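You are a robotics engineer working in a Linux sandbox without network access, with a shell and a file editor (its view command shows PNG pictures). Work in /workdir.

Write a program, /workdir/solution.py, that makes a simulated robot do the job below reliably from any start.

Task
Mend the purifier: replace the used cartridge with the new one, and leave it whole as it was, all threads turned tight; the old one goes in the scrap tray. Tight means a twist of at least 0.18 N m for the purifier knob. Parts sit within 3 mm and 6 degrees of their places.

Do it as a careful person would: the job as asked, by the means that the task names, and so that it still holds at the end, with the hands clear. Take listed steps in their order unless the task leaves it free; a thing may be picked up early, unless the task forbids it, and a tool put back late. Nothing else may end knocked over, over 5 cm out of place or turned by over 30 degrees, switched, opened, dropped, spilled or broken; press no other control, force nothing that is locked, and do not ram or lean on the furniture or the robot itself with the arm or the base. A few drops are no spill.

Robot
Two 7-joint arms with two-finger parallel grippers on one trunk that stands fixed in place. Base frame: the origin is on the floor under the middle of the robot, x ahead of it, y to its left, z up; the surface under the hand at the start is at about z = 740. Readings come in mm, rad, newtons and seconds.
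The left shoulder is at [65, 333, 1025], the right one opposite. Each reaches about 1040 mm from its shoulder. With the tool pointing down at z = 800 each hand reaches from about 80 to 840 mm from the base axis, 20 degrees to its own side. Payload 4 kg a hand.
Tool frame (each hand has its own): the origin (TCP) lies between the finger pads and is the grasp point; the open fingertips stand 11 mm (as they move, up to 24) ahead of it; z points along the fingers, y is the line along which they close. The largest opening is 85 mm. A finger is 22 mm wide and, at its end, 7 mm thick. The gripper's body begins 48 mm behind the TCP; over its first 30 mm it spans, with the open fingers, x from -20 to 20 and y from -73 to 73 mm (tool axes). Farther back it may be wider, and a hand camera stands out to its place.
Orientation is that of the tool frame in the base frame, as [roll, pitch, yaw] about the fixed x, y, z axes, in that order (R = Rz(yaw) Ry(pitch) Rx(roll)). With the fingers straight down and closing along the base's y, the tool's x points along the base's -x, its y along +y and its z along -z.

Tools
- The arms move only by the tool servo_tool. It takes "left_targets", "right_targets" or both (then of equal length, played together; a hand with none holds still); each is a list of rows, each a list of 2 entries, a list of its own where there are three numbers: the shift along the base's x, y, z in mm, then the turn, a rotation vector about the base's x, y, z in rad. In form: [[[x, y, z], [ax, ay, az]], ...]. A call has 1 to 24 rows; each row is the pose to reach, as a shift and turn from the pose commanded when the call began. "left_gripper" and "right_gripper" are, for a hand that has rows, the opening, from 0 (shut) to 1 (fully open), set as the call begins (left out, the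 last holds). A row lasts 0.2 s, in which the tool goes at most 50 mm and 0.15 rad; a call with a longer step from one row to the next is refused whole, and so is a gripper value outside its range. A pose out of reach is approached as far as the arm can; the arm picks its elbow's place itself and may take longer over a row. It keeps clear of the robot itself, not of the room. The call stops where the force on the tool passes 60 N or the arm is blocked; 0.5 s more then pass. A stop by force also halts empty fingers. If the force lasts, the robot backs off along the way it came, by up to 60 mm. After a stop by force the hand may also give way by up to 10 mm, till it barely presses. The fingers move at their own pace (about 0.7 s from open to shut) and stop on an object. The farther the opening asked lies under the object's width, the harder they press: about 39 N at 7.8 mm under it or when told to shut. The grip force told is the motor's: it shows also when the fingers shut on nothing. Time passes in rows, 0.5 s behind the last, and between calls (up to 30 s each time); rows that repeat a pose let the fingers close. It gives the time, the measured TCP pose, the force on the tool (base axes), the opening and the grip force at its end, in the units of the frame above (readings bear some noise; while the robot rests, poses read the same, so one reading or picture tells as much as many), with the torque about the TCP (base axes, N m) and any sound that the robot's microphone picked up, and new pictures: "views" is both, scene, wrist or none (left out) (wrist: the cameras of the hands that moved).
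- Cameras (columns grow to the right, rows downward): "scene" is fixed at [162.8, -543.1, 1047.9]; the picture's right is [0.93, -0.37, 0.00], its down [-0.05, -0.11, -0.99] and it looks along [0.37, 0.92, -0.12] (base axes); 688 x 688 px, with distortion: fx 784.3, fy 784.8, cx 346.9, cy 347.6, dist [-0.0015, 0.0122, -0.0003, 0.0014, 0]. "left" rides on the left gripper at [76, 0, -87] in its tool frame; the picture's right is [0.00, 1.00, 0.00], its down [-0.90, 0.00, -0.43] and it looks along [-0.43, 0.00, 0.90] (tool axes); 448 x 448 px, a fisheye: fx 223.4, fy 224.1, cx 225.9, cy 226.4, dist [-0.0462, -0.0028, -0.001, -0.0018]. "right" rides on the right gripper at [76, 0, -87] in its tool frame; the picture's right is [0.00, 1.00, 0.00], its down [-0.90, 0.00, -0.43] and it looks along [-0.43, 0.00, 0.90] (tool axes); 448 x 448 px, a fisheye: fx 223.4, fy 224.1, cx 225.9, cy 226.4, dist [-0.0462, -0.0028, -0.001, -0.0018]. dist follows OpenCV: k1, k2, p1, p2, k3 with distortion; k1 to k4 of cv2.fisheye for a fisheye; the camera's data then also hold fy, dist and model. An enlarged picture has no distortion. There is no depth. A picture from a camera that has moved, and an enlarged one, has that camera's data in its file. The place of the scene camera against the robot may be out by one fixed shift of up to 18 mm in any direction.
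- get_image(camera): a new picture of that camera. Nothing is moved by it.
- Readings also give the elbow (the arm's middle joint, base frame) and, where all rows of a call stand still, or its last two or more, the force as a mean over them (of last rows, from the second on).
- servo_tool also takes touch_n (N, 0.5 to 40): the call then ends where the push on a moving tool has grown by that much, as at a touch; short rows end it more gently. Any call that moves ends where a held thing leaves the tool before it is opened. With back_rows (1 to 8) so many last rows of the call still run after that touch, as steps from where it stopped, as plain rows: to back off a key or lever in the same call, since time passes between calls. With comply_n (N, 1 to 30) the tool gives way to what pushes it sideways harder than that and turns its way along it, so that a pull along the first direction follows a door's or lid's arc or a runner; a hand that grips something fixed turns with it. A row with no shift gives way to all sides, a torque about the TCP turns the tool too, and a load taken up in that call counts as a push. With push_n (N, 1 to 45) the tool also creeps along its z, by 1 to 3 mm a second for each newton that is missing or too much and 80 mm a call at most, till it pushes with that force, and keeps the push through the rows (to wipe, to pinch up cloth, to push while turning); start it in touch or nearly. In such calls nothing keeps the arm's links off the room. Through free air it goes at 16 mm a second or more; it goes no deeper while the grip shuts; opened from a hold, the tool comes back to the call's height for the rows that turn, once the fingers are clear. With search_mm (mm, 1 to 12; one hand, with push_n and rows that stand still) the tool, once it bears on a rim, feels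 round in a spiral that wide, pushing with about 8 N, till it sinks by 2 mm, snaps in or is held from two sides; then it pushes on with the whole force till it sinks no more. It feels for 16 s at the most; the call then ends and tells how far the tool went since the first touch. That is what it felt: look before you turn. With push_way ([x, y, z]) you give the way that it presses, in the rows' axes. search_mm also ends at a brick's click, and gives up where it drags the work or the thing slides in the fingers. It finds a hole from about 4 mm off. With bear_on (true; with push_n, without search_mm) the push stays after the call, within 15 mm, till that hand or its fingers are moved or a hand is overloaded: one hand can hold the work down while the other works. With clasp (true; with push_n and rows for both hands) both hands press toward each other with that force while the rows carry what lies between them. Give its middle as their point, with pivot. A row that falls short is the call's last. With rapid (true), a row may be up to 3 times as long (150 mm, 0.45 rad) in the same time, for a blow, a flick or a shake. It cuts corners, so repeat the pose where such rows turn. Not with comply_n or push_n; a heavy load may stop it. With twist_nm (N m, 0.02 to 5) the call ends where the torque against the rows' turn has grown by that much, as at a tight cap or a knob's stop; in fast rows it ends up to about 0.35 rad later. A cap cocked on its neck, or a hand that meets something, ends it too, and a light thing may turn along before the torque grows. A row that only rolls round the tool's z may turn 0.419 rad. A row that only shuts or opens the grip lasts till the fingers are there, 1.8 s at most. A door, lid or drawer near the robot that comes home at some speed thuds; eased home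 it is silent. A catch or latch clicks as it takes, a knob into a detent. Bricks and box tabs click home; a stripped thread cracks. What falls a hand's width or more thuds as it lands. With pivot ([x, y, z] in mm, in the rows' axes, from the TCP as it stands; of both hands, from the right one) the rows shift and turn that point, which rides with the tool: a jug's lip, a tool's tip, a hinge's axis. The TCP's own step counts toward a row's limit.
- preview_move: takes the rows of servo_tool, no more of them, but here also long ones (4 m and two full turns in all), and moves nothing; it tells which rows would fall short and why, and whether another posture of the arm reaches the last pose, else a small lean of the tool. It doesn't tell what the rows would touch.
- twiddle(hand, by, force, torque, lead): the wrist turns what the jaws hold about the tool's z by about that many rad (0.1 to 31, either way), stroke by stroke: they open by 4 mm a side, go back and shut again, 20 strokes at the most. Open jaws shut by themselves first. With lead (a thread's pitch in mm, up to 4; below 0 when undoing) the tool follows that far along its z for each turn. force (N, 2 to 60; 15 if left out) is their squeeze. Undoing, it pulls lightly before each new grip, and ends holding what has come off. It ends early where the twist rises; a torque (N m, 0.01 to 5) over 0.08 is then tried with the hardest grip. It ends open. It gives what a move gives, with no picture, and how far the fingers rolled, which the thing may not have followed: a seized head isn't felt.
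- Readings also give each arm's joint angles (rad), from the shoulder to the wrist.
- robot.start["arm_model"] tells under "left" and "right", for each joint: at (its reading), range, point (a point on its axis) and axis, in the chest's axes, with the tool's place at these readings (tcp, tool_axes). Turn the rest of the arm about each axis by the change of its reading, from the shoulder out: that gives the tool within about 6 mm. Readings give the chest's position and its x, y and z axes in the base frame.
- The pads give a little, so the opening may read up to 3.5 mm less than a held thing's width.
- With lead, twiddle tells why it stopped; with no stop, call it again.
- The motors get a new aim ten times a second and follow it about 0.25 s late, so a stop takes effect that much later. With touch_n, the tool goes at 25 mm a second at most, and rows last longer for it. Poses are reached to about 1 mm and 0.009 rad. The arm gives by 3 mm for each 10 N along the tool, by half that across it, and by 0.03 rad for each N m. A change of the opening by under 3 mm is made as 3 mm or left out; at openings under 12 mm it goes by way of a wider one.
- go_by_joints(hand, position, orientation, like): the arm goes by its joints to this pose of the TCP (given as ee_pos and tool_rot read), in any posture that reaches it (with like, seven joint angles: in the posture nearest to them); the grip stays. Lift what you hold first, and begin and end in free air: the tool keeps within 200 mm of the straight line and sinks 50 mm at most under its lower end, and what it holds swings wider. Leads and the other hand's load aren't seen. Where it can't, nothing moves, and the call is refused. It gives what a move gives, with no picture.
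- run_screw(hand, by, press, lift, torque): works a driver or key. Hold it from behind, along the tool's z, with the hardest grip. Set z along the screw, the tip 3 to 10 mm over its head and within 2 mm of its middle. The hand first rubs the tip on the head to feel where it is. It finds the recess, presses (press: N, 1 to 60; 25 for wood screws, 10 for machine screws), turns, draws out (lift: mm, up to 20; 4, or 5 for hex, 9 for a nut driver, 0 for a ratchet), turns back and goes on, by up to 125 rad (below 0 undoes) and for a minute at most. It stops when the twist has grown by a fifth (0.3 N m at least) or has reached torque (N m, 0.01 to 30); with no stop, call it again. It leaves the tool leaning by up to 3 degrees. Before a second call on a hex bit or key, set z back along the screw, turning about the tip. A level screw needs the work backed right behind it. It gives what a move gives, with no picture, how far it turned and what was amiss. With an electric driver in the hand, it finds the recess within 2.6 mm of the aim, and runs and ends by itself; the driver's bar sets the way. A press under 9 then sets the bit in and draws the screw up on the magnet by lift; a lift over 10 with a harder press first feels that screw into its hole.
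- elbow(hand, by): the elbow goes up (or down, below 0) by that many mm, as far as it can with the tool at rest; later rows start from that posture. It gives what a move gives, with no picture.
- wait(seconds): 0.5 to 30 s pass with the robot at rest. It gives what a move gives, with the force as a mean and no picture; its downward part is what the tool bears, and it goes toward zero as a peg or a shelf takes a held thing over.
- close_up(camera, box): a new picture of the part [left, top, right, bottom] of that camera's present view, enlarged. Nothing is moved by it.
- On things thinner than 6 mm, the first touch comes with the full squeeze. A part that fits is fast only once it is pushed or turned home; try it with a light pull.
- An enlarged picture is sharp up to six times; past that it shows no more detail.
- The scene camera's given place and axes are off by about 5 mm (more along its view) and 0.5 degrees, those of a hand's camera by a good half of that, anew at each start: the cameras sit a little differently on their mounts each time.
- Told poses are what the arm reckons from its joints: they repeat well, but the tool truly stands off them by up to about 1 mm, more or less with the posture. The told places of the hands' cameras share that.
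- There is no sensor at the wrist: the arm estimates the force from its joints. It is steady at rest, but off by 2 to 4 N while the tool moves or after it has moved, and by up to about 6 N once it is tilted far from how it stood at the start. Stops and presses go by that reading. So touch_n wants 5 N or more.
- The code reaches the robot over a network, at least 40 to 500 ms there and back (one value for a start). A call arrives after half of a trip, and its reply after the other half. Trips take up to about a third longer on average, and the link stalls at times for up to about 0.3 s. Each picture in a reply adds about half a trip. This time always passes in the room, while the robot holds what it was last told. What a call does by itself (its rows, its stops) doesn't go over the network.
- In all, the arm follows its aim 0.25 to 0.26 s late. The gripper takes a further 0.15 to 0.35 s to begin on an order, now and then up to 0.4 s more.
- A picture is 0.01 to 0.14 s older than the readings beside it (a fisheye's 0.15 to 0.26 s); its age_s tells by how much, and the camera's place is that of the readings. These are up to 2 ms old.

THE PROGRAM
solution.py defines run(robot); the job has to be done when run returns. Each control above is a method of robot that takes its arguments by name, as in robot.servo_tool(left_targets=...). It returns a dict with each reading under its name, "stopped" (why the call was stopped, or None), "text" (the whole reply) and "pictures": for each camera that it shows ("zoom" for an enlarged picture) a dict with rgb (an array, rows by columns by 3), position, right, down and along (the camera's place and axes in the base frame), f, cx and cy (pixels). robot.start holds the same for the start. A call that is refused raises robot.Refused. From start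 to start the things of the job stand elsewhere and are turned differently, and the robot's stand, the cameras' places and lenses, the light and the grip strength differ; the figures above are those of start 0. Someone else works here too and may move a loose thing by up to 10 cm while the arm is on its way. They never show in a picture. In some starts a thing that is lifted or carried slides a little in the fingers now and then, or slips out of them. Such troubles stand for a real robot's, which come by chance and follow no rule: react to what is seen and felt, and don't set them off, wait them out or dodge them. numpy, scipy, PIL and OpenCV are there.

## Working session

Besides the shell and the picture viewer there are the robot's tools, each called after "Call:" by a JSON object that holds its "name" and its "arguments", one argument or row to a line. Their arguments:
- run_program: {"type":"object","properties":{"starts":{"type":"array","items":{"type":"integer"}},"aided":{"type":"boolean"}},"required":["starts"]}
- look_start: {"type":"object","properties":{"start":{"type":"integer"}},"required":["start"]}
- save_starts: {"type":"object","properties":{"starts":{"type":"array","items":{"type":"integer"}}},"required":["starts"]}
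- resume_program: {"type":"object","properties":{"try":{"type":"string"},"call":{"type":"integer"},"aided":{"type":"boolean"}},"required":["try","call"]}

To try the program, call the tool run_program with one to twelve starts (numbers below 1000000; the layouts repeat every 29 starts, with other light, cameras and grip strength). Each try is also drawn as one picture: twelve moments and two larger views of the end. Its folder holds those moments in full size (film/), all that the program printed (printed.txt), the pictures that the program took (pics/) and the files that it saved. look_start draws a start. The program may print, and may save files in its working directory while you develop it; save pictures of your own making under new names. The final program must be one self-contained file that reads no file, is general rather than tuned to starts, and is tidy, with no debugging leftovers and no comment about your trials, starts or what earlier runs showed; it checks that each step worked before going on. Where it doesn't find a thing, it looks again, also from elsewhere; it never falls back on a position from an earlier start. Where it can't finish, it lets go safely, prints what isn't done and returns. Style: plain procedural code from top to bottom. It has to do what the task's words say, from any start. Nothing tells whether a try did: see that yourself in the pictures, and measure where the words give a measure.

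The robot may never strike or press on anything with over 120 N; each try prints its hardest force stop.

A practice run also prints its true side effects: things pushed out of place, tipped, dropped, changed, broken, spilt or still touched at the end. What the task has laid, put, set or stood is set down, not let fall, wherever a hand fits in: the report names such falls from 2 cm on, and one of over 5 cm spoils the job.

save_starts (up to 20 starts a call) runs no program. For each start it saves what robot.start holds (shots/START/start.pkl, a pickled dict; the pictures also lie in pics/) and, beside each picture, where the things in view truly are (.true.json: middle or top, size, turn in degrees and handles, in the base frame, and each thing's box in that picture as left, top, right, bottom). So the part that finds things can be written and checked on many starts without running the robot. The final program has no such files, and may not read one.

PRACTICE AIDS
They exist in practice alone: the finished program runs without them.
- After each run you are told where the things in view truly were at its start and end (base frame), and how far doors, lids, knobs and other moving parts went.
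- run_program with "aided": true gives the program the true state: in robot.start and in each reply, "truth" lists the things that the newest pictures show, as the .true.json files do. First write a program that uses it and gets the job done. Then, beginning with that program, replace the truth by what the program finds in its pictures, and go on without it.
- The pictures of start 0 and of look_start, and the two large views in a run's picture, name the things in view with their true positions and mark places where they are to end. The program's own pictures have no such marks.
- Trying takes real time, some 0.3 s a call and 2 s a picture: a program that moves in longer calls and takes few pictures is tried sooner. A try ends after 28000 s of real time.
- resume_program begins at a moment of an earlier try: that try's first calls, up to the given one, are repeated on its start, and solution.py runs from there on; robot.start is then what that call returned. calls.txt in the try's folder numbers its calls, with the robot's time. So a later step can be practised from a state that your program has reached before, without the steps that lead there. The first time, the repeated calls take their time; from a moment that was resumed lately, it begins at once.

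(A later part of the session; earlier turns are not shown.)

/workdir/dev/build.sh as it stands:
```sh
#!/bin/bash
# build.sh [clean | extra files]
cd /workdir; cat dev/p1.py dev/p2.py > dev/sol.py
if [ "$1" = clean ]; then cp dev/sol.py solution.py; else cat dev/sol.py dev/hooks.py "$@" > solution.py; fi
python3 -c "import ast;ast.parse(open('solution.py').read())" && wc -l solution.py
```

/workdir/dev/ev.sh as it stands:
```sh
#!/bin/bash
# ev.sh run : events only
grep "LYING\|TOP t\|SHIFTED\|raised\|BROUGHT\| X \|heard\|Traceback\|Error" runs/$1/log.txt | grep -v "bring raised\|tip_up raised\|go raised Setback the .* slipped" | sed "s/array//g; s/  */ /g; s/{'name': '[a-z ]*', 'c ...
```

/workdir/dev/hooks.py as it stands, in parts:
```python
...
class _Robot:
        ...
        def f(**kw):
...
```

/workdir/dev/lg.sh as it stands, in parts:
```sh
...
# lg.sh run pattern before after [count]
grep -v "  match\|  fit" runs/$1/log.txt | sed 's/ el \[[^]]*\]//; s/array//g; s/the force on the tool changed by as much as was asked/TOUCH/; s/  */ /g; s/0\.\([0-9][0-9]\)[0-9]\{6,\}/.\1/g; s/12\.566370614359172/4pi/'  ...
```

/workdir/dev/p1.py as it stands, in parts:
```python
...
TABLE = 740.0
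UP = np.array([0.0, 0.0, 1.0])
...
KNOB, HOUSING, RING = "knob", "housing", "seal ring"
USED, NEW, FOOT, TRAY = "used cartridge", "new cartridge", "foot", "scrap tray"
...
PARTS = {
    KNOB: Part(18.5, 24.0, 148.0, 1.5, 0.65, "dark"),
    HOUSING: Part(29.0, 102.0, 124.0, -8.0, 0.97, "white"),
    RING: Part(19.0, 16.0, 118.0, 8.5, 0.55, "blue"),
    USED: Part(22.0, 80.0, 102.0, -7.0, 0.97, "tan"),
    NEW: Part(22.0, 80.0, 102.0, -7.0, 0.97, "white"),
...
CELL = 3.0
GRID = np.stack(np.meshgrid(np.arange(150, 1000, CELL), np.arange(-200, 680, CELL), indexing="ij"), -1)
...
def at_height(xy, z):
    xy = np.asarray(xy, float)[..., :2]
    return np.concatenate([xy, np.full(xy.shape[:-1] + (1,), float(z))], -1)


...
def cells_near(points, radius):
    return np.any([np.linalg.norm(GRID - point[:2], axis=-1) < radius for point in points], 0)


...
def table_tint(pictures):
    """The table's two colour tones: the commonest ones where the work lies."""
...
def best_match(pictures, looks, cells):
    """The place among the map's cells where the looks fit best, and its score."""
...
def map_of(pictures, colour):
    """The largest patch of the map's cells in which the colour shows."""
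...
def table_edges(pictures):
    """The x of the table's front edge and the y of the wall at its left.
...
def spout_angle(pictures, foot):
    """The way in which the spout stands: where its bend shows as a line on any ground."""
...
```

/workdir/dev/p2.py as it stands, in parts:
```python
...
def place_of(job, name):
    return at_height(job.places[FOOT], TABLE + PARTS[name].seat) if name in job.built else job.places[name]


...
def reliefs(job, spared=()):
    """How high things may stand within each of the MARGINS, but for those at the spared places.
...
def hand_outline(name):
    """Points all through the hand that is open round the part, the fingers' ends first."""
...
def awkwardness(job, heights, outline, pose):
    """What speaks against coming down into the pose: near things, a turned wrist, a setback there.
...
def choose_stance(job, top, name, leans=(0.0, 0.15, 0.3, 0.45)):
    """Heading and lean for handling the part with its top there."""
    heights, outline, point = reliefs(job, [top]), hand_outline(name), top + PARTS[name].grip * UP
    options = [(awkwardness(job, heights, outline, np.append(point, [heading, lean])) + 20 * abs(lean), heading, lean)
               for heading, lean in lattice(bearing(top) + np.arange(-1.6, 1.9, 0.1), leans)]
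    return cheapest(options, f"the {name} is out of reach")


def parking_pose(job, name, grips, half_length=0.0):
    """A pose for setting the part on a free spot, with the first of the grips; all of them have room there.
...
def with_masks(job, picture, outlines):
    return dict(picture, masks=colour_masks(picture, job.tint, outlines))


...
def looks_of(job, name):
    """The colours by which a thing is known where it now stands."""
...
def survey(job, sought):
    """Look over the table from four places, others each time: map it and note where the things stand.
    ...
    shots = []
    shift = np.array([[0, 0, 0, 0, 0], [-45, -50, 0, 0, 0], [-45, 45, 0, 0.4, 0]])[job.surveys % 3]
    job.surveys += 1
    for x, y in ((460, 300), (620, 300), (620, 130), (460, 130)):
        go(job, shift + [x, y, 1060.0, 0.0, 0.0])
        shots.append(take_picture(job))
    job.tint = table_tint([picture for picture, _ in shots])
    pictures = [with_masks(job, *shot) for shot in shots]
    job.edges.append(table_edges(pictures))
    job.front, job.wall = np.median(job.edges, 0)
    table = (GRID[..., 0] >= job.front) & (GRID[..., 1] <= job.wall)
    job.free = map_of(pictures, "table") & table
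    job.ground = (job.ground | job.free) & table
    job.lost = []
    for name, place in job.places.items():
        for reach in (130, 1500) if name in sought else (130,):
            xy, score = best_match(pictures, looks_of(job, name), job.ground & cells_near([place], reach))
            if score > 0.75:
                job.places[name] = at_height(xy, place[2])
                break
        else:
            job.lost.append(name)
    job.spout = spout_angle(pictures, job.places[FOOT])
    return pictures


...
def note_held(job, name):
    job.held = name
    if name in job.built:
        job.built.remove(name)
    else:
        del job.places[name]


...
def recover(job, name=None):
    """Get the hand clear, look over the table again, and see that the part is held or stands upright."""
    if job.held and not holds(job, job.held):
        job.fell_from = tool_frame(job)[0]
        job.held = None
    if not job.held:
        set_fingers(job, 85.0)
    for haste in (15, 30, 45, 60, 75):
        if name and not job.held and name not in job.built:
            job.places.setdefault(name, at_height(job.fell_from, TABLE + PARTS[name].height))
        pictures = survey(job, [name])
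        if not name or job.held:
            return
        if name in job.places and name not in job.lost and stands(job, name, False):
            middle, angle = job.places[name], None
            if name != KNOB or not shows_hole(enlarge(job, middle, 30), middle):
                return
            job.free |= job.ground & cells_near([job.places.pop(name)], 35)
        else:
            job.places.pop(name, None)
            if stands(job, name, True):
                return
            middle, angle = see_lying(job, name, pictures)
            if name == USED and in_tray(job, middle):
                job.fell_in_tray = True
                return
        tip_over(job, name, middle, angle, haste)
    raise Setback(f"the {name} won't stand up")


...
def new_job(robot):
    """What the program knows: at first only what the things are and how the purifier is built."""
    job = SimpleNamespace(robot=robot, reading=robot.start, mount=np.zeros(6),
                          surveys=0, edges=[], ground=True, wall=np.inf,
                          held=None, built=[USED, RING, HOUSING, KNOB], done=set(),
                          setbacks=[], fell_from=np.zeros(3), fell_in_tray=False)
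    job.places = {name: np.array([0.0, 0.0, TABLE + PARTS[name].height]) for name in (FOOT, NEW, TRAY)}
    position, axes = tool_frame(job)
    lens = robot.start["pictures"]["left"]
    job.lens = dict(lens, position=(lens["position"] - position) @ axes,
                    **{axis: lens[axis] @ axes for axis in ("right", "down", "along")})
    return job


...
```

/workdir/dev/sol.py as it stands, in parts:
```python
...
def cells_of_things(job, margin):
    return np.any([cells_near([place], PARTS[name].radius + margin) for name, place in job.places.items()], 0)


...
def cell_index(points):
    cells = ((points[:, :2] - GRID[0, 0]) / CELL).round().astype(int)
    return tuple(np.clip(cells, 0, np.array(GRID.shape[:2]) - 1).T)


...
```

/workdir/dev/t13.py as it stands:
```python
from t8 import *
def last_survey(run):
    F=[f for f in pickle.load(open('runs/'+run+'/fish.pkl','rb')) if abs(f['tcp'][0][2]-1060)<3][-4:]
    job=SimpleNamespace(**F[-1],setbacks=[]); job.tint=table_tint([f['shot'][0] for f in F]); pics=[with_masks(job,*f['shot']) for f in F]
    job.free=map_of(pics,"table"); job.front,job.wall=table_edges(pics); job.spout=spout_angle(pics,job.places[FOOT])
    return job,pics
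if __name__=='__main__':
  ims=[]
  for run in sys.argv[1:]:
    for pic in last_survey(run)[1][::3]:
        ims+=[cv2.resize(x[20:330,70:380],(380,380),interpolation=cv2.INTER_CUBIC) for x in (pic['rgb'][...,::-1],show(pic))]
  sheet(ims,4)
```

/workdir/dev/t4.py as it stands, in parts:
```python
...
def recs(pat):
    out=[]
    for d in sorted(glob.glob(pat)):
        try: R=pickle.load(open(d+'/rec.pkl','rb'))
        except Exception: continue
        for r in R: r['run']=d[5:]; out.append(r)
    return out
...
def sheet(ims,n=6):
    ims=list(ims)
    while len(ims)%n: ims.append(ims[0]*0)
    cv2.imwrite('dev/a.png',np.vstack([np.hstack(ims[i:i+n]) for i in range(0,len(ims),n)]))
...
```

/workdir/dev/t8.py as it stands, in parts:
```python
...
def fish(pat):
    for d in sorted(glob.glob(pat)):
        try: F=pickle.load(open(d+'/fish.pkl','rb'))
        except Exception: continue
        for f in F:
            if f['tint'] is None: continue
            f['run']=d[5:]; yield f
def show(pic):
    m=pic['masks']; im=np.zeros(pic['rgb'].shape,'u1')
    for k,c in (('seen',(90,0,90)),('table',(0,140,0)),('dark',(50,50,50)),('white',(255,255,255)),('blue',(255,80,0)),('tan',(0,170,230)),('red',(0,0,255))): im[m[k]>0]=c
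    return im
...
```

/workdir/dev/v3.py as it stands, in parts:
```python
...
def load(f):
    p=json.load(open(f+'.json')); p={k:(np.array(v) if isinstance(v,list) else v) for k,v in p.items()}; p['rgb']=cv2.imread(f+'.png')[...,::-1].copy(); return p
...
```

```bash
cd /workdir; python3 - <<'E'
s=open('dev/p2.py').read()
s=s.replace('''    job.edges.append(table_edges(pictures))
    job.front, job.wall = np.median(job.edges, 0)
''','''    if np.isinf(job.wall):
        job.front, job.wall = table_edges(pictures)
''').replace("surveys=0, edges=[], ground=True","surveys=0, ground=True")
s=s.replace("            if score > 0.75:\n","            if score > (0.55 if name == FOOT else 0.75):    # the foot's sheen takes on the table's colour\n")
s=s.replace("pictures = survey(job, [name])","pictures = survey(job, [name or FOOT])")
open('dev/p2.py','w').write(s)
E
dev/build.sh >/dev/null
cat > dev/t27.py <<'E'
from t8 import *
import glob,json,time
seen=set()
def plan(job,tag):
    out=[]
    def st(name,top,*a):
        try:
            h,l=choose_stance(job,top,name,*a); c=awkwardness(job,reliefs(job,[top]),hand_outline(name),np.append(top+PARTS[name].grip*UP,[h,l]))
            out.append('%s %.2f/%.0f'%(name[:2],l,c)); return l
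        except Setback: out.append(name[:2]+' FAIL'); return 0
    for name in (KNOB,HOUSING,RING):
        job.held=None; l=0 if name==KNOB else st(name,place_of(job,name)); note_held(job,name)
        try: p=parking_pose(job,name,[(0.,TABLE+PARTS[name].height+PARTS[name].grip,l)])
        except Setback: out.append('PARKFAIL'); continue
        job.places[name]=at_height(p,TABLE+PARTS[name].height)
    job.held=None; l=st(USED,place_of(job,USED)); note_held(job,USED); top=at_height(job.places[TRAY],824); out.append('T:'); st(USED,top,[l]); job.places[USED]=top
    out.append('|')
    for name in (NEW,RING,HOUSING,KNOB):
        job.held=None; l=st(name,place_of(job,name)); note_held(job,name); out.append('>'); st(name,at_height(job.places[FOOT],TABLE+PARTS[name].seat),[l]); job.built.append(name)
    print(tag,' '.join(out),flush=True)
for d in sorted(glob.glob('runs/0[1-9][0-9]_*'))[::-1]:
    try: F=[f for f in pickle.load(open(d+'/fish.pkl','rb')) if abs(f['tcp'][0][2]-1060)<3]
    except Exception: continue
    s=int(d.split('start')[1])
    if s%29 in seen or not F or F[0]['built']!=[USED,RING,HOUSING,KNOB]: continue
    if len(sys.argv)>1 and str(s%29) not in sys.argv[1:]: continue
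    seen.add(s%29); G=F[:4]; job=SimpleNamespace(**G[-1],setbacks=[]); job.tint=table_tint([f['shot'][0] for f in G]); pics=[with_masks(job,*f['shot']) for f in G]
    job.front,job.wall=table_edges(pics); tab=(GRID[...,0]>=job.front)&(GRID[...,1]<=job.wall); job.free=map_of(pics,'table')&tab
    for n in (FOOT,NEW,TRAY): job.places[n]=at_height(best_match(pics,looks_of(job,n),tab)[0],job.places[n][2])
    job.spout=spout_angle(pics,job.places[FOOT]); plan(job,'%2d'%(s%29))
E
time python3 dev/t27.py
```

```text
28 ho 0.00/0 se 0.00/0 us 0.00/1 T: us 0.00/1 | ne 0.00/1 > ne 0.00/1 se 0.00/2 > se 0.00/0 ho 0.00/1 > ho 0.00/0 kn 0.00/2 > kn 0.00/0
27 ho 0.00/0 se 0.00/0 us 0.00/1 T: us 0.00/1 | ne 0.30/5 > ne 0.30/0 se 0.00/2 > se 0.00/0 ho 0.00/0 > ho 0.00/0 kn 0.00/2 > kn 0.00/0
25 ho 0.00/0 se 0.00/1 us 0.00/1 T: us 0.00/1 | ne 0.00/1 > ne 0.00/1 se 0.00/2 > se 0.00/1 ho 0.00/1 > ho 0.00/0 kn 0.00/2 > kn 0.00/0
24 ho 0.00/0 se 0.00/0 us 0.00/1 T: us 0.00/1 | ne 0.00/1 > ne 0.00/1 se 0.00/3 > se 0.00/0 ho 0.00/1 > ho 0.00/0 kn 0.00/2 > kn 0.00/0
23 ho 0.00/0 se 0.00/0 us 0.00/1 T: us 0.00/1 | ne 0.00/2 > ne 0.00/1 se 0.00/4 > se 0.00/0 ho 0.00/0 > ho 0.00/0 kn 0.00/2 > kn 0.00/0
21 ho 0.00/0 se 0.00/0 us 0.00/1 T: us 0.00/1 | ne 0.00/2 > ne 0.00/1 se 0.00/2 > se 0.00/0 ho 0.00/0 > ho 0.00/0 kn 0.00/2 > kn 0.00/0
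17 ho 0.00/0 se 0.00/0 us 0.00/1 T: us 0.00/1 | ne 0.15/1 > ne 0.15/1 se 0.00/2 > se 0.00/0 ho 0.00/0 > ho 0.00/0 kn 0.00/2 > kn 0.00/0
 7 ho 0.00/1 se 0.00/1 us 0.00/2 T: us 0.00/1 | ne 0.00/1 > ne 0.00/2 se 0.00/2 > se 0.00/1 ho 0.00/0 > ho 0.00/1 kn 0.00/2 > kn 0.00/1
15 ho 0.00/0 se 0.00/0 us 0.00/1 T: us 0.00/1 | ne 0.00/1 > ne 0.00/1 se 0.00/3 > se 0.00/0 ho 0.00/1 > ho 0.00/0 kn 0.00/3 > kn 0.00/0
12 ho 0.00/0 se 0.00/0 us 0.00/1 T: us 0.00/1 | ne 0.00/2 > ne 0.00/1 se 0.00/2 > se 0.00/0 ho 0.00/1 > ho 0.00/0 kn 0.00/3 > kn 0.00/0
10 ho 0.00/0 se 0.00/0 us 0.00/1 T: us 0.00/1 | ne 0.15/1 > ne 0.15/1 se 0.00/2 > se 0.00/0 ho 0.00/0 > ho 0.00/0 kn 0.00/2 > kn 0.00/0
 9 ho 0.00/0 se 0.00/0 us 0.00/1 T: us 0.00/1 | ne 0.00/10 > ne 0.00/1 se 0.00/3 > se 0.00/0 ho 0.00/1 > ho 0.00/0 kn 0.00/2 > kn 0.00/0
 8 ho 0.00/0 se 0.00/0 us 0.00/1 T: us 0.00/1 | ne 0.00/0 > ne 0.00/1 se 0.00/2 > se 0.00/0 ho 0.00/0 > ho 0.00/0 kn 0.00/2 > kn 0.00/0
 5 ho 0.00/0 se 0.00/0 us 0.00/1 T: us 0.00/1 | ne 0.00/1 > ne 0.00/1 se 0.00/4 > se 0.00/0 ho 0.00/2 > ho 0.00/0 kn 0.00/2 > kn 0.00/0
 4 ho 0.00/0 se 0.00/0 us 0.00/1 T: us 0.00/1 | ne 0.00/2 > ne 0.00/1 se 0.00/2 > se 0.00/0 ho 0.00/0 > ho 0.00/0 kn 0.00/2 > kn 0.00/0
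13 ho 0.00/0 se 0.00/0 us 0.00/1 T: us 0.00/1 | ne 0.15/2 > ne 0.15/1 se 0.00/2 > se 0.00/0 ho 0.00/1 > ho 0.00/0 kn 0.00/2 > kn 0.00/0
16 ho 0.00/0 se 0.00/0 us 0.00/1 T: us 0.00/1 | ne 0.30/4 > ne 0.30/0 se 0.00/2 > se 0.00/0 ho 0.00/1 > ho 0.00/0 kn 0.00/2 > kn 0.00/0
 2 ho 0.00/0 se 0.00/0 us 0.00/1 T: us 0.00/1 | ne 0.00/10 > ne 0.00/1 se 0.00/6 > se 0.00/0 ho 0.00/1 > ho 0.00/0 kn 0.00/3 > kn 0.00/0
 0 ho 0.00/0 se 0.00/0 us 0.00/1 T: us 0.00/1 | ne 0.00/3 > ne 0.00/1 se 0.00/2 > se 0.00/0 ho 0.00/0 > ho 0.00/0 kn 0.00/2 > kn 0.00/0
 6 ho 0.00/1 se 0.00/1 us 0.00/1 T: us 0.00/1 | ne 0.00/2 > ne 0.00/1 se 0.00/3 > se 0.00/1 ho 0.00/1 > ho 0.00/1 kn 0.00/3 > kn 0.00/0
 3 ho 0.00/0 se 0.00/0 us 0.00/1 T: us 0.00/1 | ne 0.00/1 > ne 0.00/1 se 0.00/2 > se 0.00/0 ho 0.00/1 > ho 0.00/0 kn 0.00/2 > kn 0.00/0
real	1m7.002s
user	1m7.601s
sys	0m0.765s
```

```bash
cd /workdir; cat > dev/t28.py <<'E'
from t8 import *
import multiprocessing as mp
def one(run):
    G=[f for f in pickle.load(open('runs/'+run+'/fish.pkl','rb')) if abs(f['tcp'][0][2]-1060)<3][:4]
    job=SimpleNamespace(**G[-1],setbacks=[]); job.tint=table_tint([f['shot'][0] for f in G]); pics=[with_masks(job,*f['shot']) for f in G]
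    job.front,job.wall=table_edges(pics); tab=(GRID[...,0]>=job.front)&(GRID[...,1]<=job.wall); job.free=map_of(pics,'table')&tab
    for n in (FOOT,NEW,TRAY): job.places[n]=at_height(best_match(pics,looks_of(job,n),tab)[0],job.places[n][2])
    job.spout=spout_angle(pics,job.places[FOOT]); job.free|=cells_near([job.places[NEW]],35); p0=job.places.pop(NEW); job.built=[]
    room=CELL*ndimage.distance_transform_edt(job.free&~cells_of_things(job,0)); L=[run+' wall %d front %d new %s'%(job.wall,job.front,p0.round())]
    for x in range(900,310,-40):
        s='%3d '%x
        for y in range(580,-30,-30):
            top=np.array([x,y,820.])
            if room[cell_index(top[None])]<22: s+=' '; continue
            try:
                h,l=choose_stance(job,top,NEW); c=awkwardness(job,reliefs(job,[top]),hand_outline(NEW),np.append(top-7*UP,[h,l])); s+='.' if c<10 else 'o' if c<30 else 'x'
            except Setback: s+='F'
        L.append(s)
    return L
with mp.Pool(3) as P: R=P.map(one,['039_start56','039_start46','039_start53'])
for r in R: print(r[0])
for rows in list(zip(*R))[1:]: print(' | '.join(rows))
E
time python3 dev/t28.py
```

```text
039_start56 wall 610 front 396 new [798. 349. 820.]
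039_start46 wall 493 front 345 new [749. 227. 820.]
039_start53 wall 484 front 314 new [494. 249. 820.]
900         F        FFFF | 900                       | 900                      
860 F   o            FFFF | 860                       | 860                      
820 Fo...o  o....oo..o    | 820     F               F | 820                      
780 FF...   ....oooo.o    | 780           .o ........ | 780                      
740 FF.      ...oooo.o    | 740           ........... | 740                      
700 FF        .    o.o    | 700            .......... | 700     F                
660 FF.             .o    | 660           ........... | 660     F                
620 FF.      .      .o    | 620     F    .......o.... | 620     FF.........      
580 FF...  ....    ...    | 580     FF........   .o.. | 580     FF  .............
540 FF................    | 540     FF.......      .. | 540           ...........
500 FF................    | 500     FF.......      o. | 500           ......o....
460 FF.................oo | 460     FF.......       . | 460            ....    o 
420 FF................... | 420     FF.........  .o   | 420           ....       
380                       | 380     FF............    | 380          .....       
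340                       | 340                       | 340     FFF........      
real	0m30.253s
user	0m54.565s
sys	0m0.295s
```

Call:
{"name": "run_program", "arguments": {
  "starts": [85,75,81,30,40,43,47,48,49,51,55],
  "aided": true
}}

```text
start 85: the program ran to its end; ended at 525 s after 199 calls; force stops 0; side effects: none; picture: runs/040_start85/film.png
truly, at the start (base frame, mm): purifier foot middle [652.0, 185.0, 808.0], turned -124.0 degrees; new cartridge middle [805.0, 353.0, 780.0], turned -108.0 degrees; purifier housing middle [644.0, 201.0, 813.0], turned -124.0 degrees; purifier knob middle [644.0, 201.0, 876.0], turned -124.0 degrees; scrap tray top [686.0, 413.0, 744.0], turned -77.0 degrees; water pump middle [547.0, -145.0, 766.0], turned -90.0 degrees; water basin middle [597.0, -15.0, 760.0], turned -90.0 degrees
truly, at the end (base frame, mm): purifier foot middle [652.0, 185.0, 808.0], turned -124.0 degrees; new cartridge middle [465.0, 476.0, 780.0], turned -123.0 degrees; seal ring middle [525.0, 391.0, 748.0], turned -103.0 degrees; purifier housing middle [516.0, 267.0, 791.0], turned -120.0 degrees; purifier knob middle [516.0, 135.0, 752.0], turned -68.0 degrees; used cartridge middle [686.0, 414.0, 784.0], turned -104.0 degrees; scrap tray top [686.0, 413.0, 744.0], turned -77.0 degrees; scrap tray middle [686.0, 413.0, 755.0], turned -77.0 degrees; water pump middle [547.0, -145.0, 766.0], turned -90.0 degrees
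Setback: the foot doesn't show where it was
Setback: the foot doesn't show where it was
Setback: the foot doesn't show where it was
Setback: the foot doesn't show where it was
Setback: the foot doesn't show where it was
Setback: the foot doesn't show where it was
Stopped, as the foot doesn't show where it was. Not done: new cartridge to the foot, seal ring to the foot, housing to the foot, knob to the foot, used cartridge to the scrap tray

start 75: the program ran to its end; ended at 777 s after 259 calls; force stops 0; side effects: none; picture: runs/040_start75/film.png
truly, at the start (base frame, mm): purifier foot middle [508.0, 91.0, 808.0], turned -136.0 degrees; new cartridge middle [750.0, 226.0, 780.0], turned -110.0 degrees; purifier housing middle [503.0, 108.0, 813.0], turned -136.0 degrees; purifier knob middle [503.0, 108.0, 876.0], turned -136.0 degrees; scrap tray top [702.0, 383.0, 744.0], turned 86.0 degrees; water basin middle [547.0, -115.0, 760.0], turned -90.0 degrees; water pump middle [497.0, -245.0, 766.0], turned -90.0 degrees; battery cover middle [592.0, -245.0, 755.0], turned -90.0 degrees; battery middle [657.0, -210.0, 765.0], turned -90.0 degrees; battery middle [657.0, -280.0, 765.0], turned -90.0 degrees; noodle strainer middle [719.0, -115.0, 761.0], turned -90.0 degrees
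truly, at the end (base frame, mm): purifier foot middle [508.0, 91.0, 808.0], turned -136.0 degrees; purifier housing middle [503.0, 108.0, 813.0], turned -130.0 degrees; purifier knob middle [503.0, 108.0, 876.0], turned -93.0 degrees; used cartridge middle [703.0, 384.0, 784.0], turned -93.0 degrees; scrap tray top [702.0, 383.0, 744.0], turned 86.0 degrees; scrap tray middle [702.0, 383.0, 755.0], turned 86.0 degrees; leaflet middle [924.0, 216.0, 873.0], turned -90.0 degrees; water pump middle [497.0, -245.0, 766.0], turned -90.0 degrees; battery cover middle [592.0, -245.0, 755.0], turned -90.0 degrees; water basin middle [547.0, -115.0, 760.0], turned -90.0 degrees
Done: the new cartridge is in, the knob is tight and the used cartridge is in the tray.

start 81: the program ran to its end; ended at 819 s after 260 calls; force stops 0; side effects: none; picture: runs/040_start81/film.png
truly, at the start (base frame, mm): purifier foot middle [380.0, 131.0, 808.0], turned -141.0 degrees; new cartridge middle [530.0, 332.0, 780.0], turned -96.0 degrees; purifier housing middle [377.0, 149.0, 813.0], turned -141.0 degrees; purifier knob middle [377.0, 149.0, 876.0], turned -141.0 degrees; scrap tray top [516.0, 445.0, 744.0], turned -79.0 degrees; scrap tray middle [516.0, 445.0, 755.0], turned -79.0 degrees; water basin middle [397.0, -65.0, 760.0], turned -90.0 degrees; noodle strainer middle [569.0, -65.0, 761.0], turned -90.0 degrees; battery middle [507.0, -160.0, 765.0], turned -90.0 degrees; water pump middle [347.0, -195.0, 766.0], turned -90.0 degrees; battery cover middle [442.0, -195.0, 755.0], turned -90.0 degrees; leaflet middle [731.0, 248.0, 873.0], turned -88.0 degrees; battery middle [507.0, -230.0, 765.0], turned -90.0 degrees; dipping cup middle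 [582.0, -168.0, 762.0], turned -90.0 degrees
truly, at the end (base frame, mm): purifier foot middle [380.0, 132.0, 808.0], turned -141.0 degrees; purifier housing middle [377.0, 149.0, 813.0], turned -150.0 degrees; purifier knob middle [377.0, 149.0, 876.0], turned 82.0 degrees; used cartridge middle [517.0, 446.0, 784.0], turned -97.0 degrees; scrap tray top [516.0, 445.0, 744.0], turned -79.0 degrees; scrap tray middle [516.0, 445.0, 755.0], turned -79.0 degrees; leaflet middle [731.0, 248.0, 873.0], turned -88.0 degrees; battery cover middle [442.0, -195.0, 755.0], turned -90.0 degrees; water pump middle [347.0, -195.0, 766.0], turned -90.0 degrees; battery middle [507.0, -230.0, 765.0], turned -90.0 degrees; battery middle [507.0, -160.0, 765.0], turned -90.0 degrees; pump spout middle [578.0, -237.0, 753.0], turned 80.0 degrees; dipping cup middle [582.0, -168.0, 762.0], turned -90.0 degrees; water basin middle [397.0, -65.0, 760.0], turned -90.0 degrees
Done: the new cartridge is in, the knob is tight and the used cartridge is in the tray.

start 30: the program ran to its end; ended at 557 s after 240 calls; force stops 0; side effects: none; picture: runs/040_start30/film.png
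truly, at the start (base frame, mm): purifier foot middle [433.0, 46.0, 808.0], turned -78.0 degrees; new cartridge middle [564.0, 280.0, 780.0], turned -88.0 degrees; purifier housing middle [416.0, 50.0, 813.0], turned -78.0 degrees; purifier knob middle [416.0, 50.0, 876.0], turned -78.0 degrees; scrap tray top [517.0, 376.0, 744.0], turned 31.0 degrees; water basin middle [397.0, -115.0, 760.0], turned -90.0 degrees; scrap tray middle [517.0, 376.0, 755.0], turned 31.0 degrees; battery middle [507.0, -210.0, 765.0], turned -90.0 degrees; noodle strainer middle [569.0, -115.0, 761.0], turned -90.0 degrees; water pump middle [347.0, -245.0, 766.0], turned -90.0 degrees; battery cover middle [442.0, -245.0, 755.0], turned -90.0 degrees; leaflet middle [715.0, 193.0, 873.0], turned -89.0 degrees; battery middle [507.0, -280.0, 765.0], turned -90.0 degrees; dipping cup middle [582.0, -218.0, 762.0], turned -90.0 degrees
truly, at the end (base frame, mm): purifier foot middle [433.0, 46.0, 808.0], turned -78.0 degrees; new cartridge middle [568.0, 209.0, 762.0], turned 3.0 degrees; seal ring middle [382.0, 298.0, 748.0], turned -86.0 degrees; purifier housing middle [549.0, 0.0, 791.0], turned -113.0 degrees; purifier knob middle [417.0, 193.0, 752.0], turned 18.0 degrees; used cartridge middle [519.0, 377.0, 784.0], turned -46.0 degrees; scrap tray top [517.0, 376.0, 744.0], turned 31.0 degrees; scrap tray middle [517.0, 376.0, 755.0], turned 31.0 degrees; leaflet middle [715.0, 193.0, 873.0], turned -89.0 degrees; battery cover middle [442.0, -245.0, 755.0], turned -90.0 degrees; water pump middle [347.0, -245.0, 766.0], turned -90.0 degrees; battery middle [507.0, -280.0, 765.0], turned -90.0 degrees; battery middle [507.0, -210.0, 765.0], turned -90.0 degrees; water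 basin middle [397.0, -115.0, 760.0], turned -90.0 degrees; pump spout middle [578.0, -286.0, 753.0], turned 80.0 degrees; noodle strainer middle [569.0, -115.0, 761.0], turned -90.0 degrees
Setback: the new cartridge slipped out of the fingers
Setback: the new cartridge lies out of reach
Setback: the new cartridge lies out of reach
Setback: the new cartridge lies out of reach
Setback: the new cartridge lies out of reach
Setback: the new cartridge lies out of reach
Stopped, as the new cartridge lies out of reach. Not done: new cartridge to the foot, seal ring to the foot, housing to the foot, knob to the foot, used cartridge to the scrap tray

start 40: the program ran to its end; ended at 836 s after 286 calls; force stops 0; side effects: none; picture: runs/040_start40/film.png
truly, at the start (base frame, mm): purifier foot middle [626.0, 182.0, 808.0], turned -89.0 degrees; new cartridge middle [617.0, 307.0, 780.0], turned -77.0 degrees; purifier housing middle [610.0, 190.0, 813.0], turned -89.0 degrees; purifier knob middle [610.0, 190.0, 876.0], turned -89.0 degrees; scrap tray top [587.0, 431.0, 744.0], turned -100.0 degrees; scrap tray middle [587.0, 431.0, 755.0], turned -100.0 degrees; water pump middle [547.0, -145.0, 766.0], turned -90.0 degrees; water basin middle [597.0, -15.0, 760.0], turned -90.0 degrees
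truly, at the end (base frame, mm): purifier foot middle [626.0, 182.0, 808.0], turned -89.0 degrees; purifier housing middle [610.0, 189.0, 813.0], turned -43.0 degrees; purifier knob middle [610.0, 190.0, 876.0], turned -138.0 degrees; used cartridge middle [588.0, 432.0, 784.0], turned -64.0 degrees; scrap tray top [588.0, 431.0, 744.0], turned -100.0 degrees; scrap tray middle [588.0, 431.0, 755.0], turned -100.0 degrees; leaflet middle [898.0, 284.0, 873.0], turned -77.0 degrees; water pump middle [547.0, -145.0, 766.0], turned -90.0 degrees
Setback: the housing slipped out of the fingers
Done: the new cartridge is in, the knob is tight and the used cartridge is in the tray.

start 43: the program ran to its end; ended at 826 s after 256 calls; force stops 0; side effects: none; picture: runs/040_start43/film.png
truly, at the start (base frame, mm): purifier foot middle [559.0, 178.0, 808.0], turned -121.0 degrees; new cartridge middle [736.0, 383.0, 780.0], turned -104.0 degrees; purifier housing middle [550.0, 193.0, 813.0], turned -121.0 degrees; purifier knob middle [550.0, 193.0, 876.0], turned -121.0 degrees; scrap tray top [622.0, 431.0, 744.0], turned 173.0 degrees; water pump middle [547.0, -145.0, 766.0], turned -90.0 degrees; scrap tray middle [622.0, 431.0, 755.0], turned 173.0 degrees; water basin middle [597.0, -15.0, 760.0], turned -90.0 degrees; battery cover middle [642.0, -145.0, 755.0], turned -90.0 degrees
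truly, at the end (base frame, mm): purifier foot middle [559.0, 178.0, 808.0], turned -121.0 degrees; purifier housing middle [550.0, 194.0, 813.0], turned -104.0 degrees; purifier knob middle [550.0, 193.0, 876.0], turned -81.0 degrees; used cartridge middle [623.0, 434.0, 784.0], turned -95.0 degrees; scrap tray top [622.0, 431.0, 744.0], turned 173.0 degrees; scrap tray middle [622.0, 431.0, 755.0], turned 173.0 degrees; leaflet middle [945.0, 316.0, 873.0], turned -91.0 degrees; water pump middle [547.0, -145.0, 766.0], turned -90.0 degrees
Done: the new cartridge is in, the knob is tight and the used cartridge is in the tray.

start 47: the program ran to its end; ended at 798 s after 281 calls; force stops 0; side effects: none; picture: runs/040_start47/film.png
truly, at the start (base frame, mm): purifier foot middle [660.0, 175.0, 808.0], turned -96.0 degrees; new cartridge middle [685.0, 332.0, 780.0], turned -102.0 degrees; purifier housing middle [645.0, 185.0, 813.0], turned -96.0 degrees; purifier knob middle [645.0, 185.0, 876.0], turned -96.0 degrees; scrap tray top [546.0, 352.0, 744.0], turned -106.0 degrees; scrap tray middle [546.0, 352.0, 755.0], turned -106.0 degrees; water basin middle [597.0, -65.0, 760.0], turned -90.0 degrees; water pump middle [547.0, -195.0, 766.0], turned -90.0 degrees
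truly, at the end (base frame, mm): purifier foot middle [660.0, 175.0, 808.0], turned -96.0 degrees; purifier housing middle [645.0, 185.0, 813.0], turned -90.0 degrees; purifier knob middle [645.0, 185.0, 876.0], turned -51.0 degrees; used cartridge middle [546.0, 353.0, 784.0], turned -78.0 degrees; scrap tray top [546.0, 352.0, 744.0], turned -106.0 degrees; scrap tray middle [546.0, 352.0, 755.0], turned -106.0 degrees; water pump middle [547.0, -195.0, 766.0], turned -90.0 degrees
Setback: the seal ring doesn't show between the fingers
Done: the new cartridge is in, the knob is tight and the used cartridge is in the tray.

start 48: the program ran to its end; ended at 782 s after 256 calls; force stops 0; side effects: none; picture: runs/040_start48/film.png
truly, at the start (base frame, mm): purifier foot middle [561.0, 115.0, 808.0], turned -94.0 degrees; new cartridge middle [644.0, 317.0, 780.0], turned -68.0 degrees; purifier housing middle [546.0, 124.0, 813.0], turned -94.0 degrees; purifier knob middle [546.0, 124.0, 876.0], turned -94.0 degrees; scrap tray top [417.0, 291.0, 744.0], turned -90.0 degrees; scrap tray middle [417.0, 291.0, 755.0], turned -90.0 degrees; water basin middle [497.0, -115.0, 760.0], turned -90.0 degrees; water pump middle [447.0, -245.0, 766.0], turned -90.0 degrees; battery cover middle [542.0, -245.0, 755.0], turned -90.0 degrees; battery middle [607.0, -210.0, 765.0], turned -90.0 degrees; noodle strainer middle [669.0, -115.0, 761.0], turned -90.0 degrees; battery middle [607.0, -280.0, 765.0], turned -90.0 degrees; dipping cup middle [682.0, -218.0, 762.0], turned -90.0 degrees; leaflet middle [801.0, 159.0, 873.0], turned -89.0 degrees; pump spout middle [678.0, -286.0, 753.0], turned 80.0 degrees
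truly, at the end (base frame, mm): purifier foot middle [561.0, 115.0, 808.0], turned -94.0 degrees; purifier housing middle [545.0, 124.0, 813.0], turned -49.0 degrees; purifier knob middle [546.0, 124.0, 876.0], turned -37.0 degrees; used cartridge middle [418.0, 292.0, 784.0], turned -78.0 degrees; scrap tray top [417.0, 291.0, 744.0], turned -90.0 degrees; scrap tray middle [417.0, 291.0, 755.0], turned -90.0 degrees; water pump middle [447.0, -245.0, 766.0], turned -90.0 degrees; battery cover middle [542.0, -245.0, 755.0], turned -90.0 degrees; battery middle [607.0, -280.0, 765.0], turned -90.0 degrees; water basin middle [497.0, -115.0, 760.0], turned -90.0 degrees; battery middle [607.0, -210.0, 765.0], turned -90.0 degrees
Done: the new cartridge is in, the knob is tight and the used cartridge is in the tray.

start 49: the program ran to its end; ended at 758 s after 261 calls; force stops 0; side effects: none; picture: runs/040_start49/film.png
truly, at the start (base frame, mm): purifier foot middle [513.0, 70.0, 808.0], turned -75.0 degrees; new cartridge middle [596.0, 303.0, 780.0], turned -98.0 degrees; purifier housing middle [496.0, 74.0, 813.0], turned -75.0 degrees; purifier knob middle [496.0, 74.0, 876.0], turned -75.0 degrees; scrap tray top [462.0, 258.0, 744.0], turned -77.0 degrees; scrap tray middle [462.0, 258.0, 755.0], turned -77.0 degrees; water basin middle [447.0, -115.0, 760.0], turned -90.0 degrees; water pump middle [397.0, -245.0, 766.0], turned -90.0 degrees; leaflet middle [786.0, 119.0, 873.0], turned -92.0 degrees; battery cover middle [492.0, -245.0, 755.0], turned -90.0 degrees; battery middle [557.0, -210.0, 765.0], turned -90.0 degrees
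truly, at the end (base frame, mm): purifier foot middle [513.0, 70.0, 808.0], turned -75.0 degrees; purifier housing middle [496.0, 73.0, 813.0], turned -90.0 degrees; purifier knob middle [496.0, 74.0, 876.0], turned 8.0 degrees; used cartridge middle [462.0, 258.0, 784.0], turned -78.0 degrees; scrap tray top [462.0, 258.0, 744.0], turned -77.0 degrees; scrap tray middle [462.0, 258.0, 755.0], turned -77.0 degrees; water pump middle [397.0, -245.0, 766.0], turned -90.0 degrees; battery cover middle [492.0, -245.0, 755.0], turned -90.0 degrees; battery middle [557.0, -280.0, 765.0], turned -90.0 degrees; battery middle [557.0, -210.0, 765.0], turned -90.0 degrees; water basin middle [447.0, -115.0, 760.0], turned -90.0 degrees; leaflet middle [786.0, 119.0, 873.0], turned -92.0 degrees; pump spout middle [628.0, -287.0, 753.0], turned 80.0 degrees; dipping cup middle [632.0, -218.0, 762.0], turned -90.0 degrees
Done: the new cartridge is in, the knob is tight and the used cartridge is in the tray.

start 51: the program ran to its end; ended at 832 s after 277 calls; force stops 0; side effects: none; picture: runs/040_start51/film.png
truly, at the start (base frame, mm): purifier foot middle [495.0, 59.0, 808.0], turned -116.0 degrees; new cartridge middle [686.0, 264.0, 780.0], turned -98.0 degrees; purifier housing middle [484.0, 73.0, 813.0], turned -116.0 degrees; purifier knob middle [484.0, 73.0, 876.0], turned -116.0 degrees; scrap tray top [615.0, 372.0, 744.0], turned 0.0 degrees; water basin middle [547.0, -115.0, 760.0], turned -90.0 degrees; water pump middle [497.0, -245.0, 766.0], turned -90.0 degrees; scrap tray middle [615.0, 372.0, 755.0], turned 0.0 degrees; battery cover middle [592.0, -245.0, 755.0], turned -90.0 degrees; battery middle [657.0, -210.0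, 765.0], turned -90.0 degrees; battery middle [657.0, -280.0, 765.0], turned -90.0 degrees; noodle strainer middle [719.0, -115.0, 761.0], turned -90.0 degrees; dipping cup middle [732.0, -218.0, 762.0], turned -90.0 degrees
truly, at the end (base frame, mm): purifier foot middle [494.0, 59.0, 808.0], turned -116.0 degrees; purifier housing middle [484.0, 74.0, 813.0], turned -143.0 degrees; purifier knob middle [484.0, 73.0, 876.0], turned -66.0 degrees; used cartridge middle [616.0, 373.0, 784.0], turned -80.0 degrees; scrap tray top [615.0, 372.0, 744.0], turned 0.0 degrees; scrap tray middle [615.0, 372.0, 755.0], turned 0.0 degrees; water pump middle [497.0, -245.0, 766.0], turned -90.0 degrees; leaflet middle [902.0, 208.0, 873.0], turned -89.0 degrees; battery cover middle [592.0, -245.0, 755.0], turned -90.0 degrees; water basin middle [547.0, -115.0, 760.0], turned -90.0 degrees
Setback: the housing doesn't show between the fingers
Done: the new cartridge is in, the knob is tight and the used cartridge is in the tray.

start 55: the program ran to its end; ended at 798 s after 255 calls; force stops 0; side effects: none; picture: runs/040_start55/film.png
truly, at the start (base frame, mm): purifier foot middle [587.0, 75.0, 808.0], turned -90.0 degrees; new cartridge middle [625.0, 279.0, 780.0], turned -94.0 degrees; purifier housing middle [571.0, 83.0, 813.0], turned -90.0 degrees; purifier knob middle [571.0, 83.0, 876.0], turned -90.0 degrees; scrap tray top [410.0, 332.0, 744.0], turned -97.0 degrees; water basin middle [497.0, -115.0, 760.0], turned -90.0 degrees; water pump middle [447.0, -245.0, 766.0], turned -90.0 degrees; scrap tray middle [410.0, 332.0, 755.0], turned -97.0 degrees; battery cover middle [542.0, -245.0, 755.0], turned -90.0 degrees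; battery middle [607.0, -210.0, 765.0], turned -90.0 degrees; battery middle [607.0, -280.0, 765.0], turned -90.0 degrees; noodle strainer middle [669.0, -115.0, 761.0], turned -90.0 degrees; dipping cup middle [682.0, -218.0, 762.0], turned -90.0 degrees; pump spout middle [678.0, -286.0, 753.0], turned 80.0 degrees
truly, at the end (base frame, mm): purifier foot middle [587.0, 75.0, 808.0], turned -90.0 degrees; purifier housing middle [571.0, 84.0, 813.0], turned -102.0 degrees; purifier knob middle [571.0, 83.0, 876.0], turned 157.0 degrees; used cartridge middle [411.0, 335.0, 784.0], turned -69.0 degrees; scrap tray top [411.0, 332.0, 744.0], turned -97.0 degrees; scrap tray middle [411.0, 332.0, 755.0], turned -97.0 degrees; water pump middle [447.0, -245.0, 766.0], turned -90.0 degrees; battery cover middle [542.0, -245.0, 755.0], turned -90.0 degrees; battery middle [607.0, -280.0, 765.0], turned -90.0 degrees; water basin middle [497.0, -115.0, 760.0], turned -90.0 degrees; battery middle [607.0, -210.0, 765.0], turned -90.0 degrees
Done: the new cartridge is in, the knob is tight and the used cartridge is in the tray.
```

```bash
cd /workdir; grep -B9 -m1 "locate raised" runs/040_start85/log.txt | sed 's/array//g; s/  */ /g; s/ F \[.*//' | cut -c1-190; echo; for s in 47 51; do grep -B1 -m1 "see_between_fingers raised" runs/040_start$s/log.txt | sed 's/array//g; s/  */ /g' | cut -c1-190; done; dev/ev.sh 040_start30 | grep -v BROU | head -12; for r in runs/040_start*; do echo ${r:9} leant $(grep -c leant $r/log.txt) elbow $(grep -c " elbow " $r/log.txt) $(grep "  match 1 " $r/log.txt | awk '{print $NF}' | sort -n | head -2) "| fits" $(grep "  fit " $r/log.txt | grep -o "share [0-9.]*" | awk '{print $2}' | sort -n | head -4); done
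```

```text
130 419.5 servo 2 {'left_gripper': 0.7764705882352941} [805.0, 354.2, 925.0] [3.135, -0.448, 0.625]
131 425.0 servo 24 {'touch_n': 7.0} [805.2, 353.2, 812.7] [-3.138, -0.449, 0.621]
132 425.0 fit new cartridge held [ 0.43 -0.08 -0.2 0.45] share 0.84 at [805.42 353.42 820.07] err (([0.42, 0.42, 0.07]), 0)
132 425.0 HOLD new cartridge [ 3.47 -0.08 -6.5 ] 0.446
133 427.3 servo 1 {'left_gripper': 0.0} [805.3, 353.0, 813.3] [-3.138, -0.449, 0.621]
134 429.8 servo 9 [805.5, 352.4, 969.2] [-3.138, -0.449, 0.621]
134 429.8 STANCE new cartridge [644.32 201.71 842. ] [-0.32 0.45]
135 432.5 servo 10 [614.5, 212.2, 970.3] [3.133, -0.445, -0.314]
136 432.5 match 1 not table table 560 -> [662.63 181.79] 0.21
136 432.5 locate raised Setback the foot doesn't show where it was

157 453.7 fit seal ring held [ 0.85 -1.53 -5.9 -0.15] share 0.23 at [471.04 79.88 761.6 ] err (([41.04, 91.88, 5.6 ]), 0)
157 453.7 see_between_fingers raised Setback the seal ring doesn't show between the fingers
182 517.2 fit housing held [ 8.04 4.31 -0.41 0.09] share 0.14 at [589.48 166.76 842.64] err (([-80.52, 31.76, 0.64]), 0)
182 517.2 see_between_fingers raised Setback the housing doesn't show between the fingers
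153 461.3 locate raised Setback the new cartridge doesn't show where it was
153 461.3 LYING new cartridge [567.88 209.78 762. ] -86 1.05  [568.0, 209.0, 762.0], 'yaw': 3.0, 'tilt': 90
155 465.2 LYING new cartridge [568.17 210.68 762. ] -86 1.05  [568.0, 209.0, 762.0], 'yaw': 3.0, 'tilt': 90
155 465.2 TOP toward -86
174 484.3 locate raised Setback the new cartridge doesn't show where it was
174 484.3 LYING new cartridge [567.67 208.02 762. ] -86 1.04  [568.0, 209.0, 762.0], 'yaw': 3.0, 'tilt': 90
176 488.1 LYING new cartridge [568.02 209.47 762. ] -86 1.05  [568.0, 209.0, 762.0], 'yaw': 3.0, 'tilt': 90
176 488.1 TOP toward -86
195 506.6 locate raised Setback the new cartridge doesn't show where it was
195 506.6 LYING new cartridge [567.17 209.55 762. ] -87 1.05  [568.0, 209.0, 762.0], 'yaw': 3.0, 'tilt': 90
197 510.4 LYING new cartridge [567.95 209.37 762. ] -86 1.05  [568.0, 209.0, 762.0], 'yaw': 3.0, 'tilt': 90
197 510.4 TOP toward -86
start30 leant 0 elbow 0 0.87 0.89 | fits 0.33 0.33 0.33 0.33
start40 leant 0 elbow 0 1.02 1.03 | fits 0.67 0.67 0.67 0.67
start43 leant 0 elbow 0 0.73 0.80 | fits 0.61 0.74 0.74 0.74
start47 leant 0 elbow 0 1.04 1.04 | fits 0.23 0.76 0.77 0.79
start48 leant 0 elbow 0 1.04 1.04 | fits 0.77 0.77 0.81 0.81
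start49 leant 0 elbow 0 1.05 1.05 | fits 0.75 0.77 0.79 0.81
start51 leant 0 elbow 0 1.04 1.04 | fits 0.14 0.75 0.78 0.78
start55 leant 0 elbow 0 1.04 1.04 | fits 0.67 0.76 0.76 0.77
start75 leant 0 elbow 2 1.03 1.04 | fits 0.64 0.75 0.77 0.77
start81 leant 0 elbow 2 1.04 1.04 | fits 0.75 0.78 0.78 0.80
start85 leant 0 elbow 0 0.15 0.21 | fits 0.69 0.76 0.77 0.78
```

```bash
cd /workdir; cat > dev/t29.py <<'E'
from t13 import *
ims=[]
def zoom(run,k=0):
    R=[r for r in recs('runs/'+run) if r['res'][1]<(.45 if r['held'] else .55)]
    if R: ims.append(cv2.resize(R[k]['pic']['rgb'][...,::-1],(400,400)))
zoom('040_start85'); zoom('040_start47'); zoom('040_start51')
F=pickle.load(open('runs/040_start85/fish.pkl','rb')); f=[f for f in F if f['held']==NEW][0]; job=SimpleNamespace(**f); p=with_masks(job,*f['shot'])
ims+=[cv2.resize(x[0:300,74:374],(400,400)) for x in (p['rgb'][...,::-1],show(p))]
job,pics=last_survey('040_start30'); ims.append(cv2.resize(pics[0]['rgb'][0:300,74:374,::-1],(400,400)))
sheet(ims,3)
E
python3 dev/t29.py
```

```text
(no output)
```

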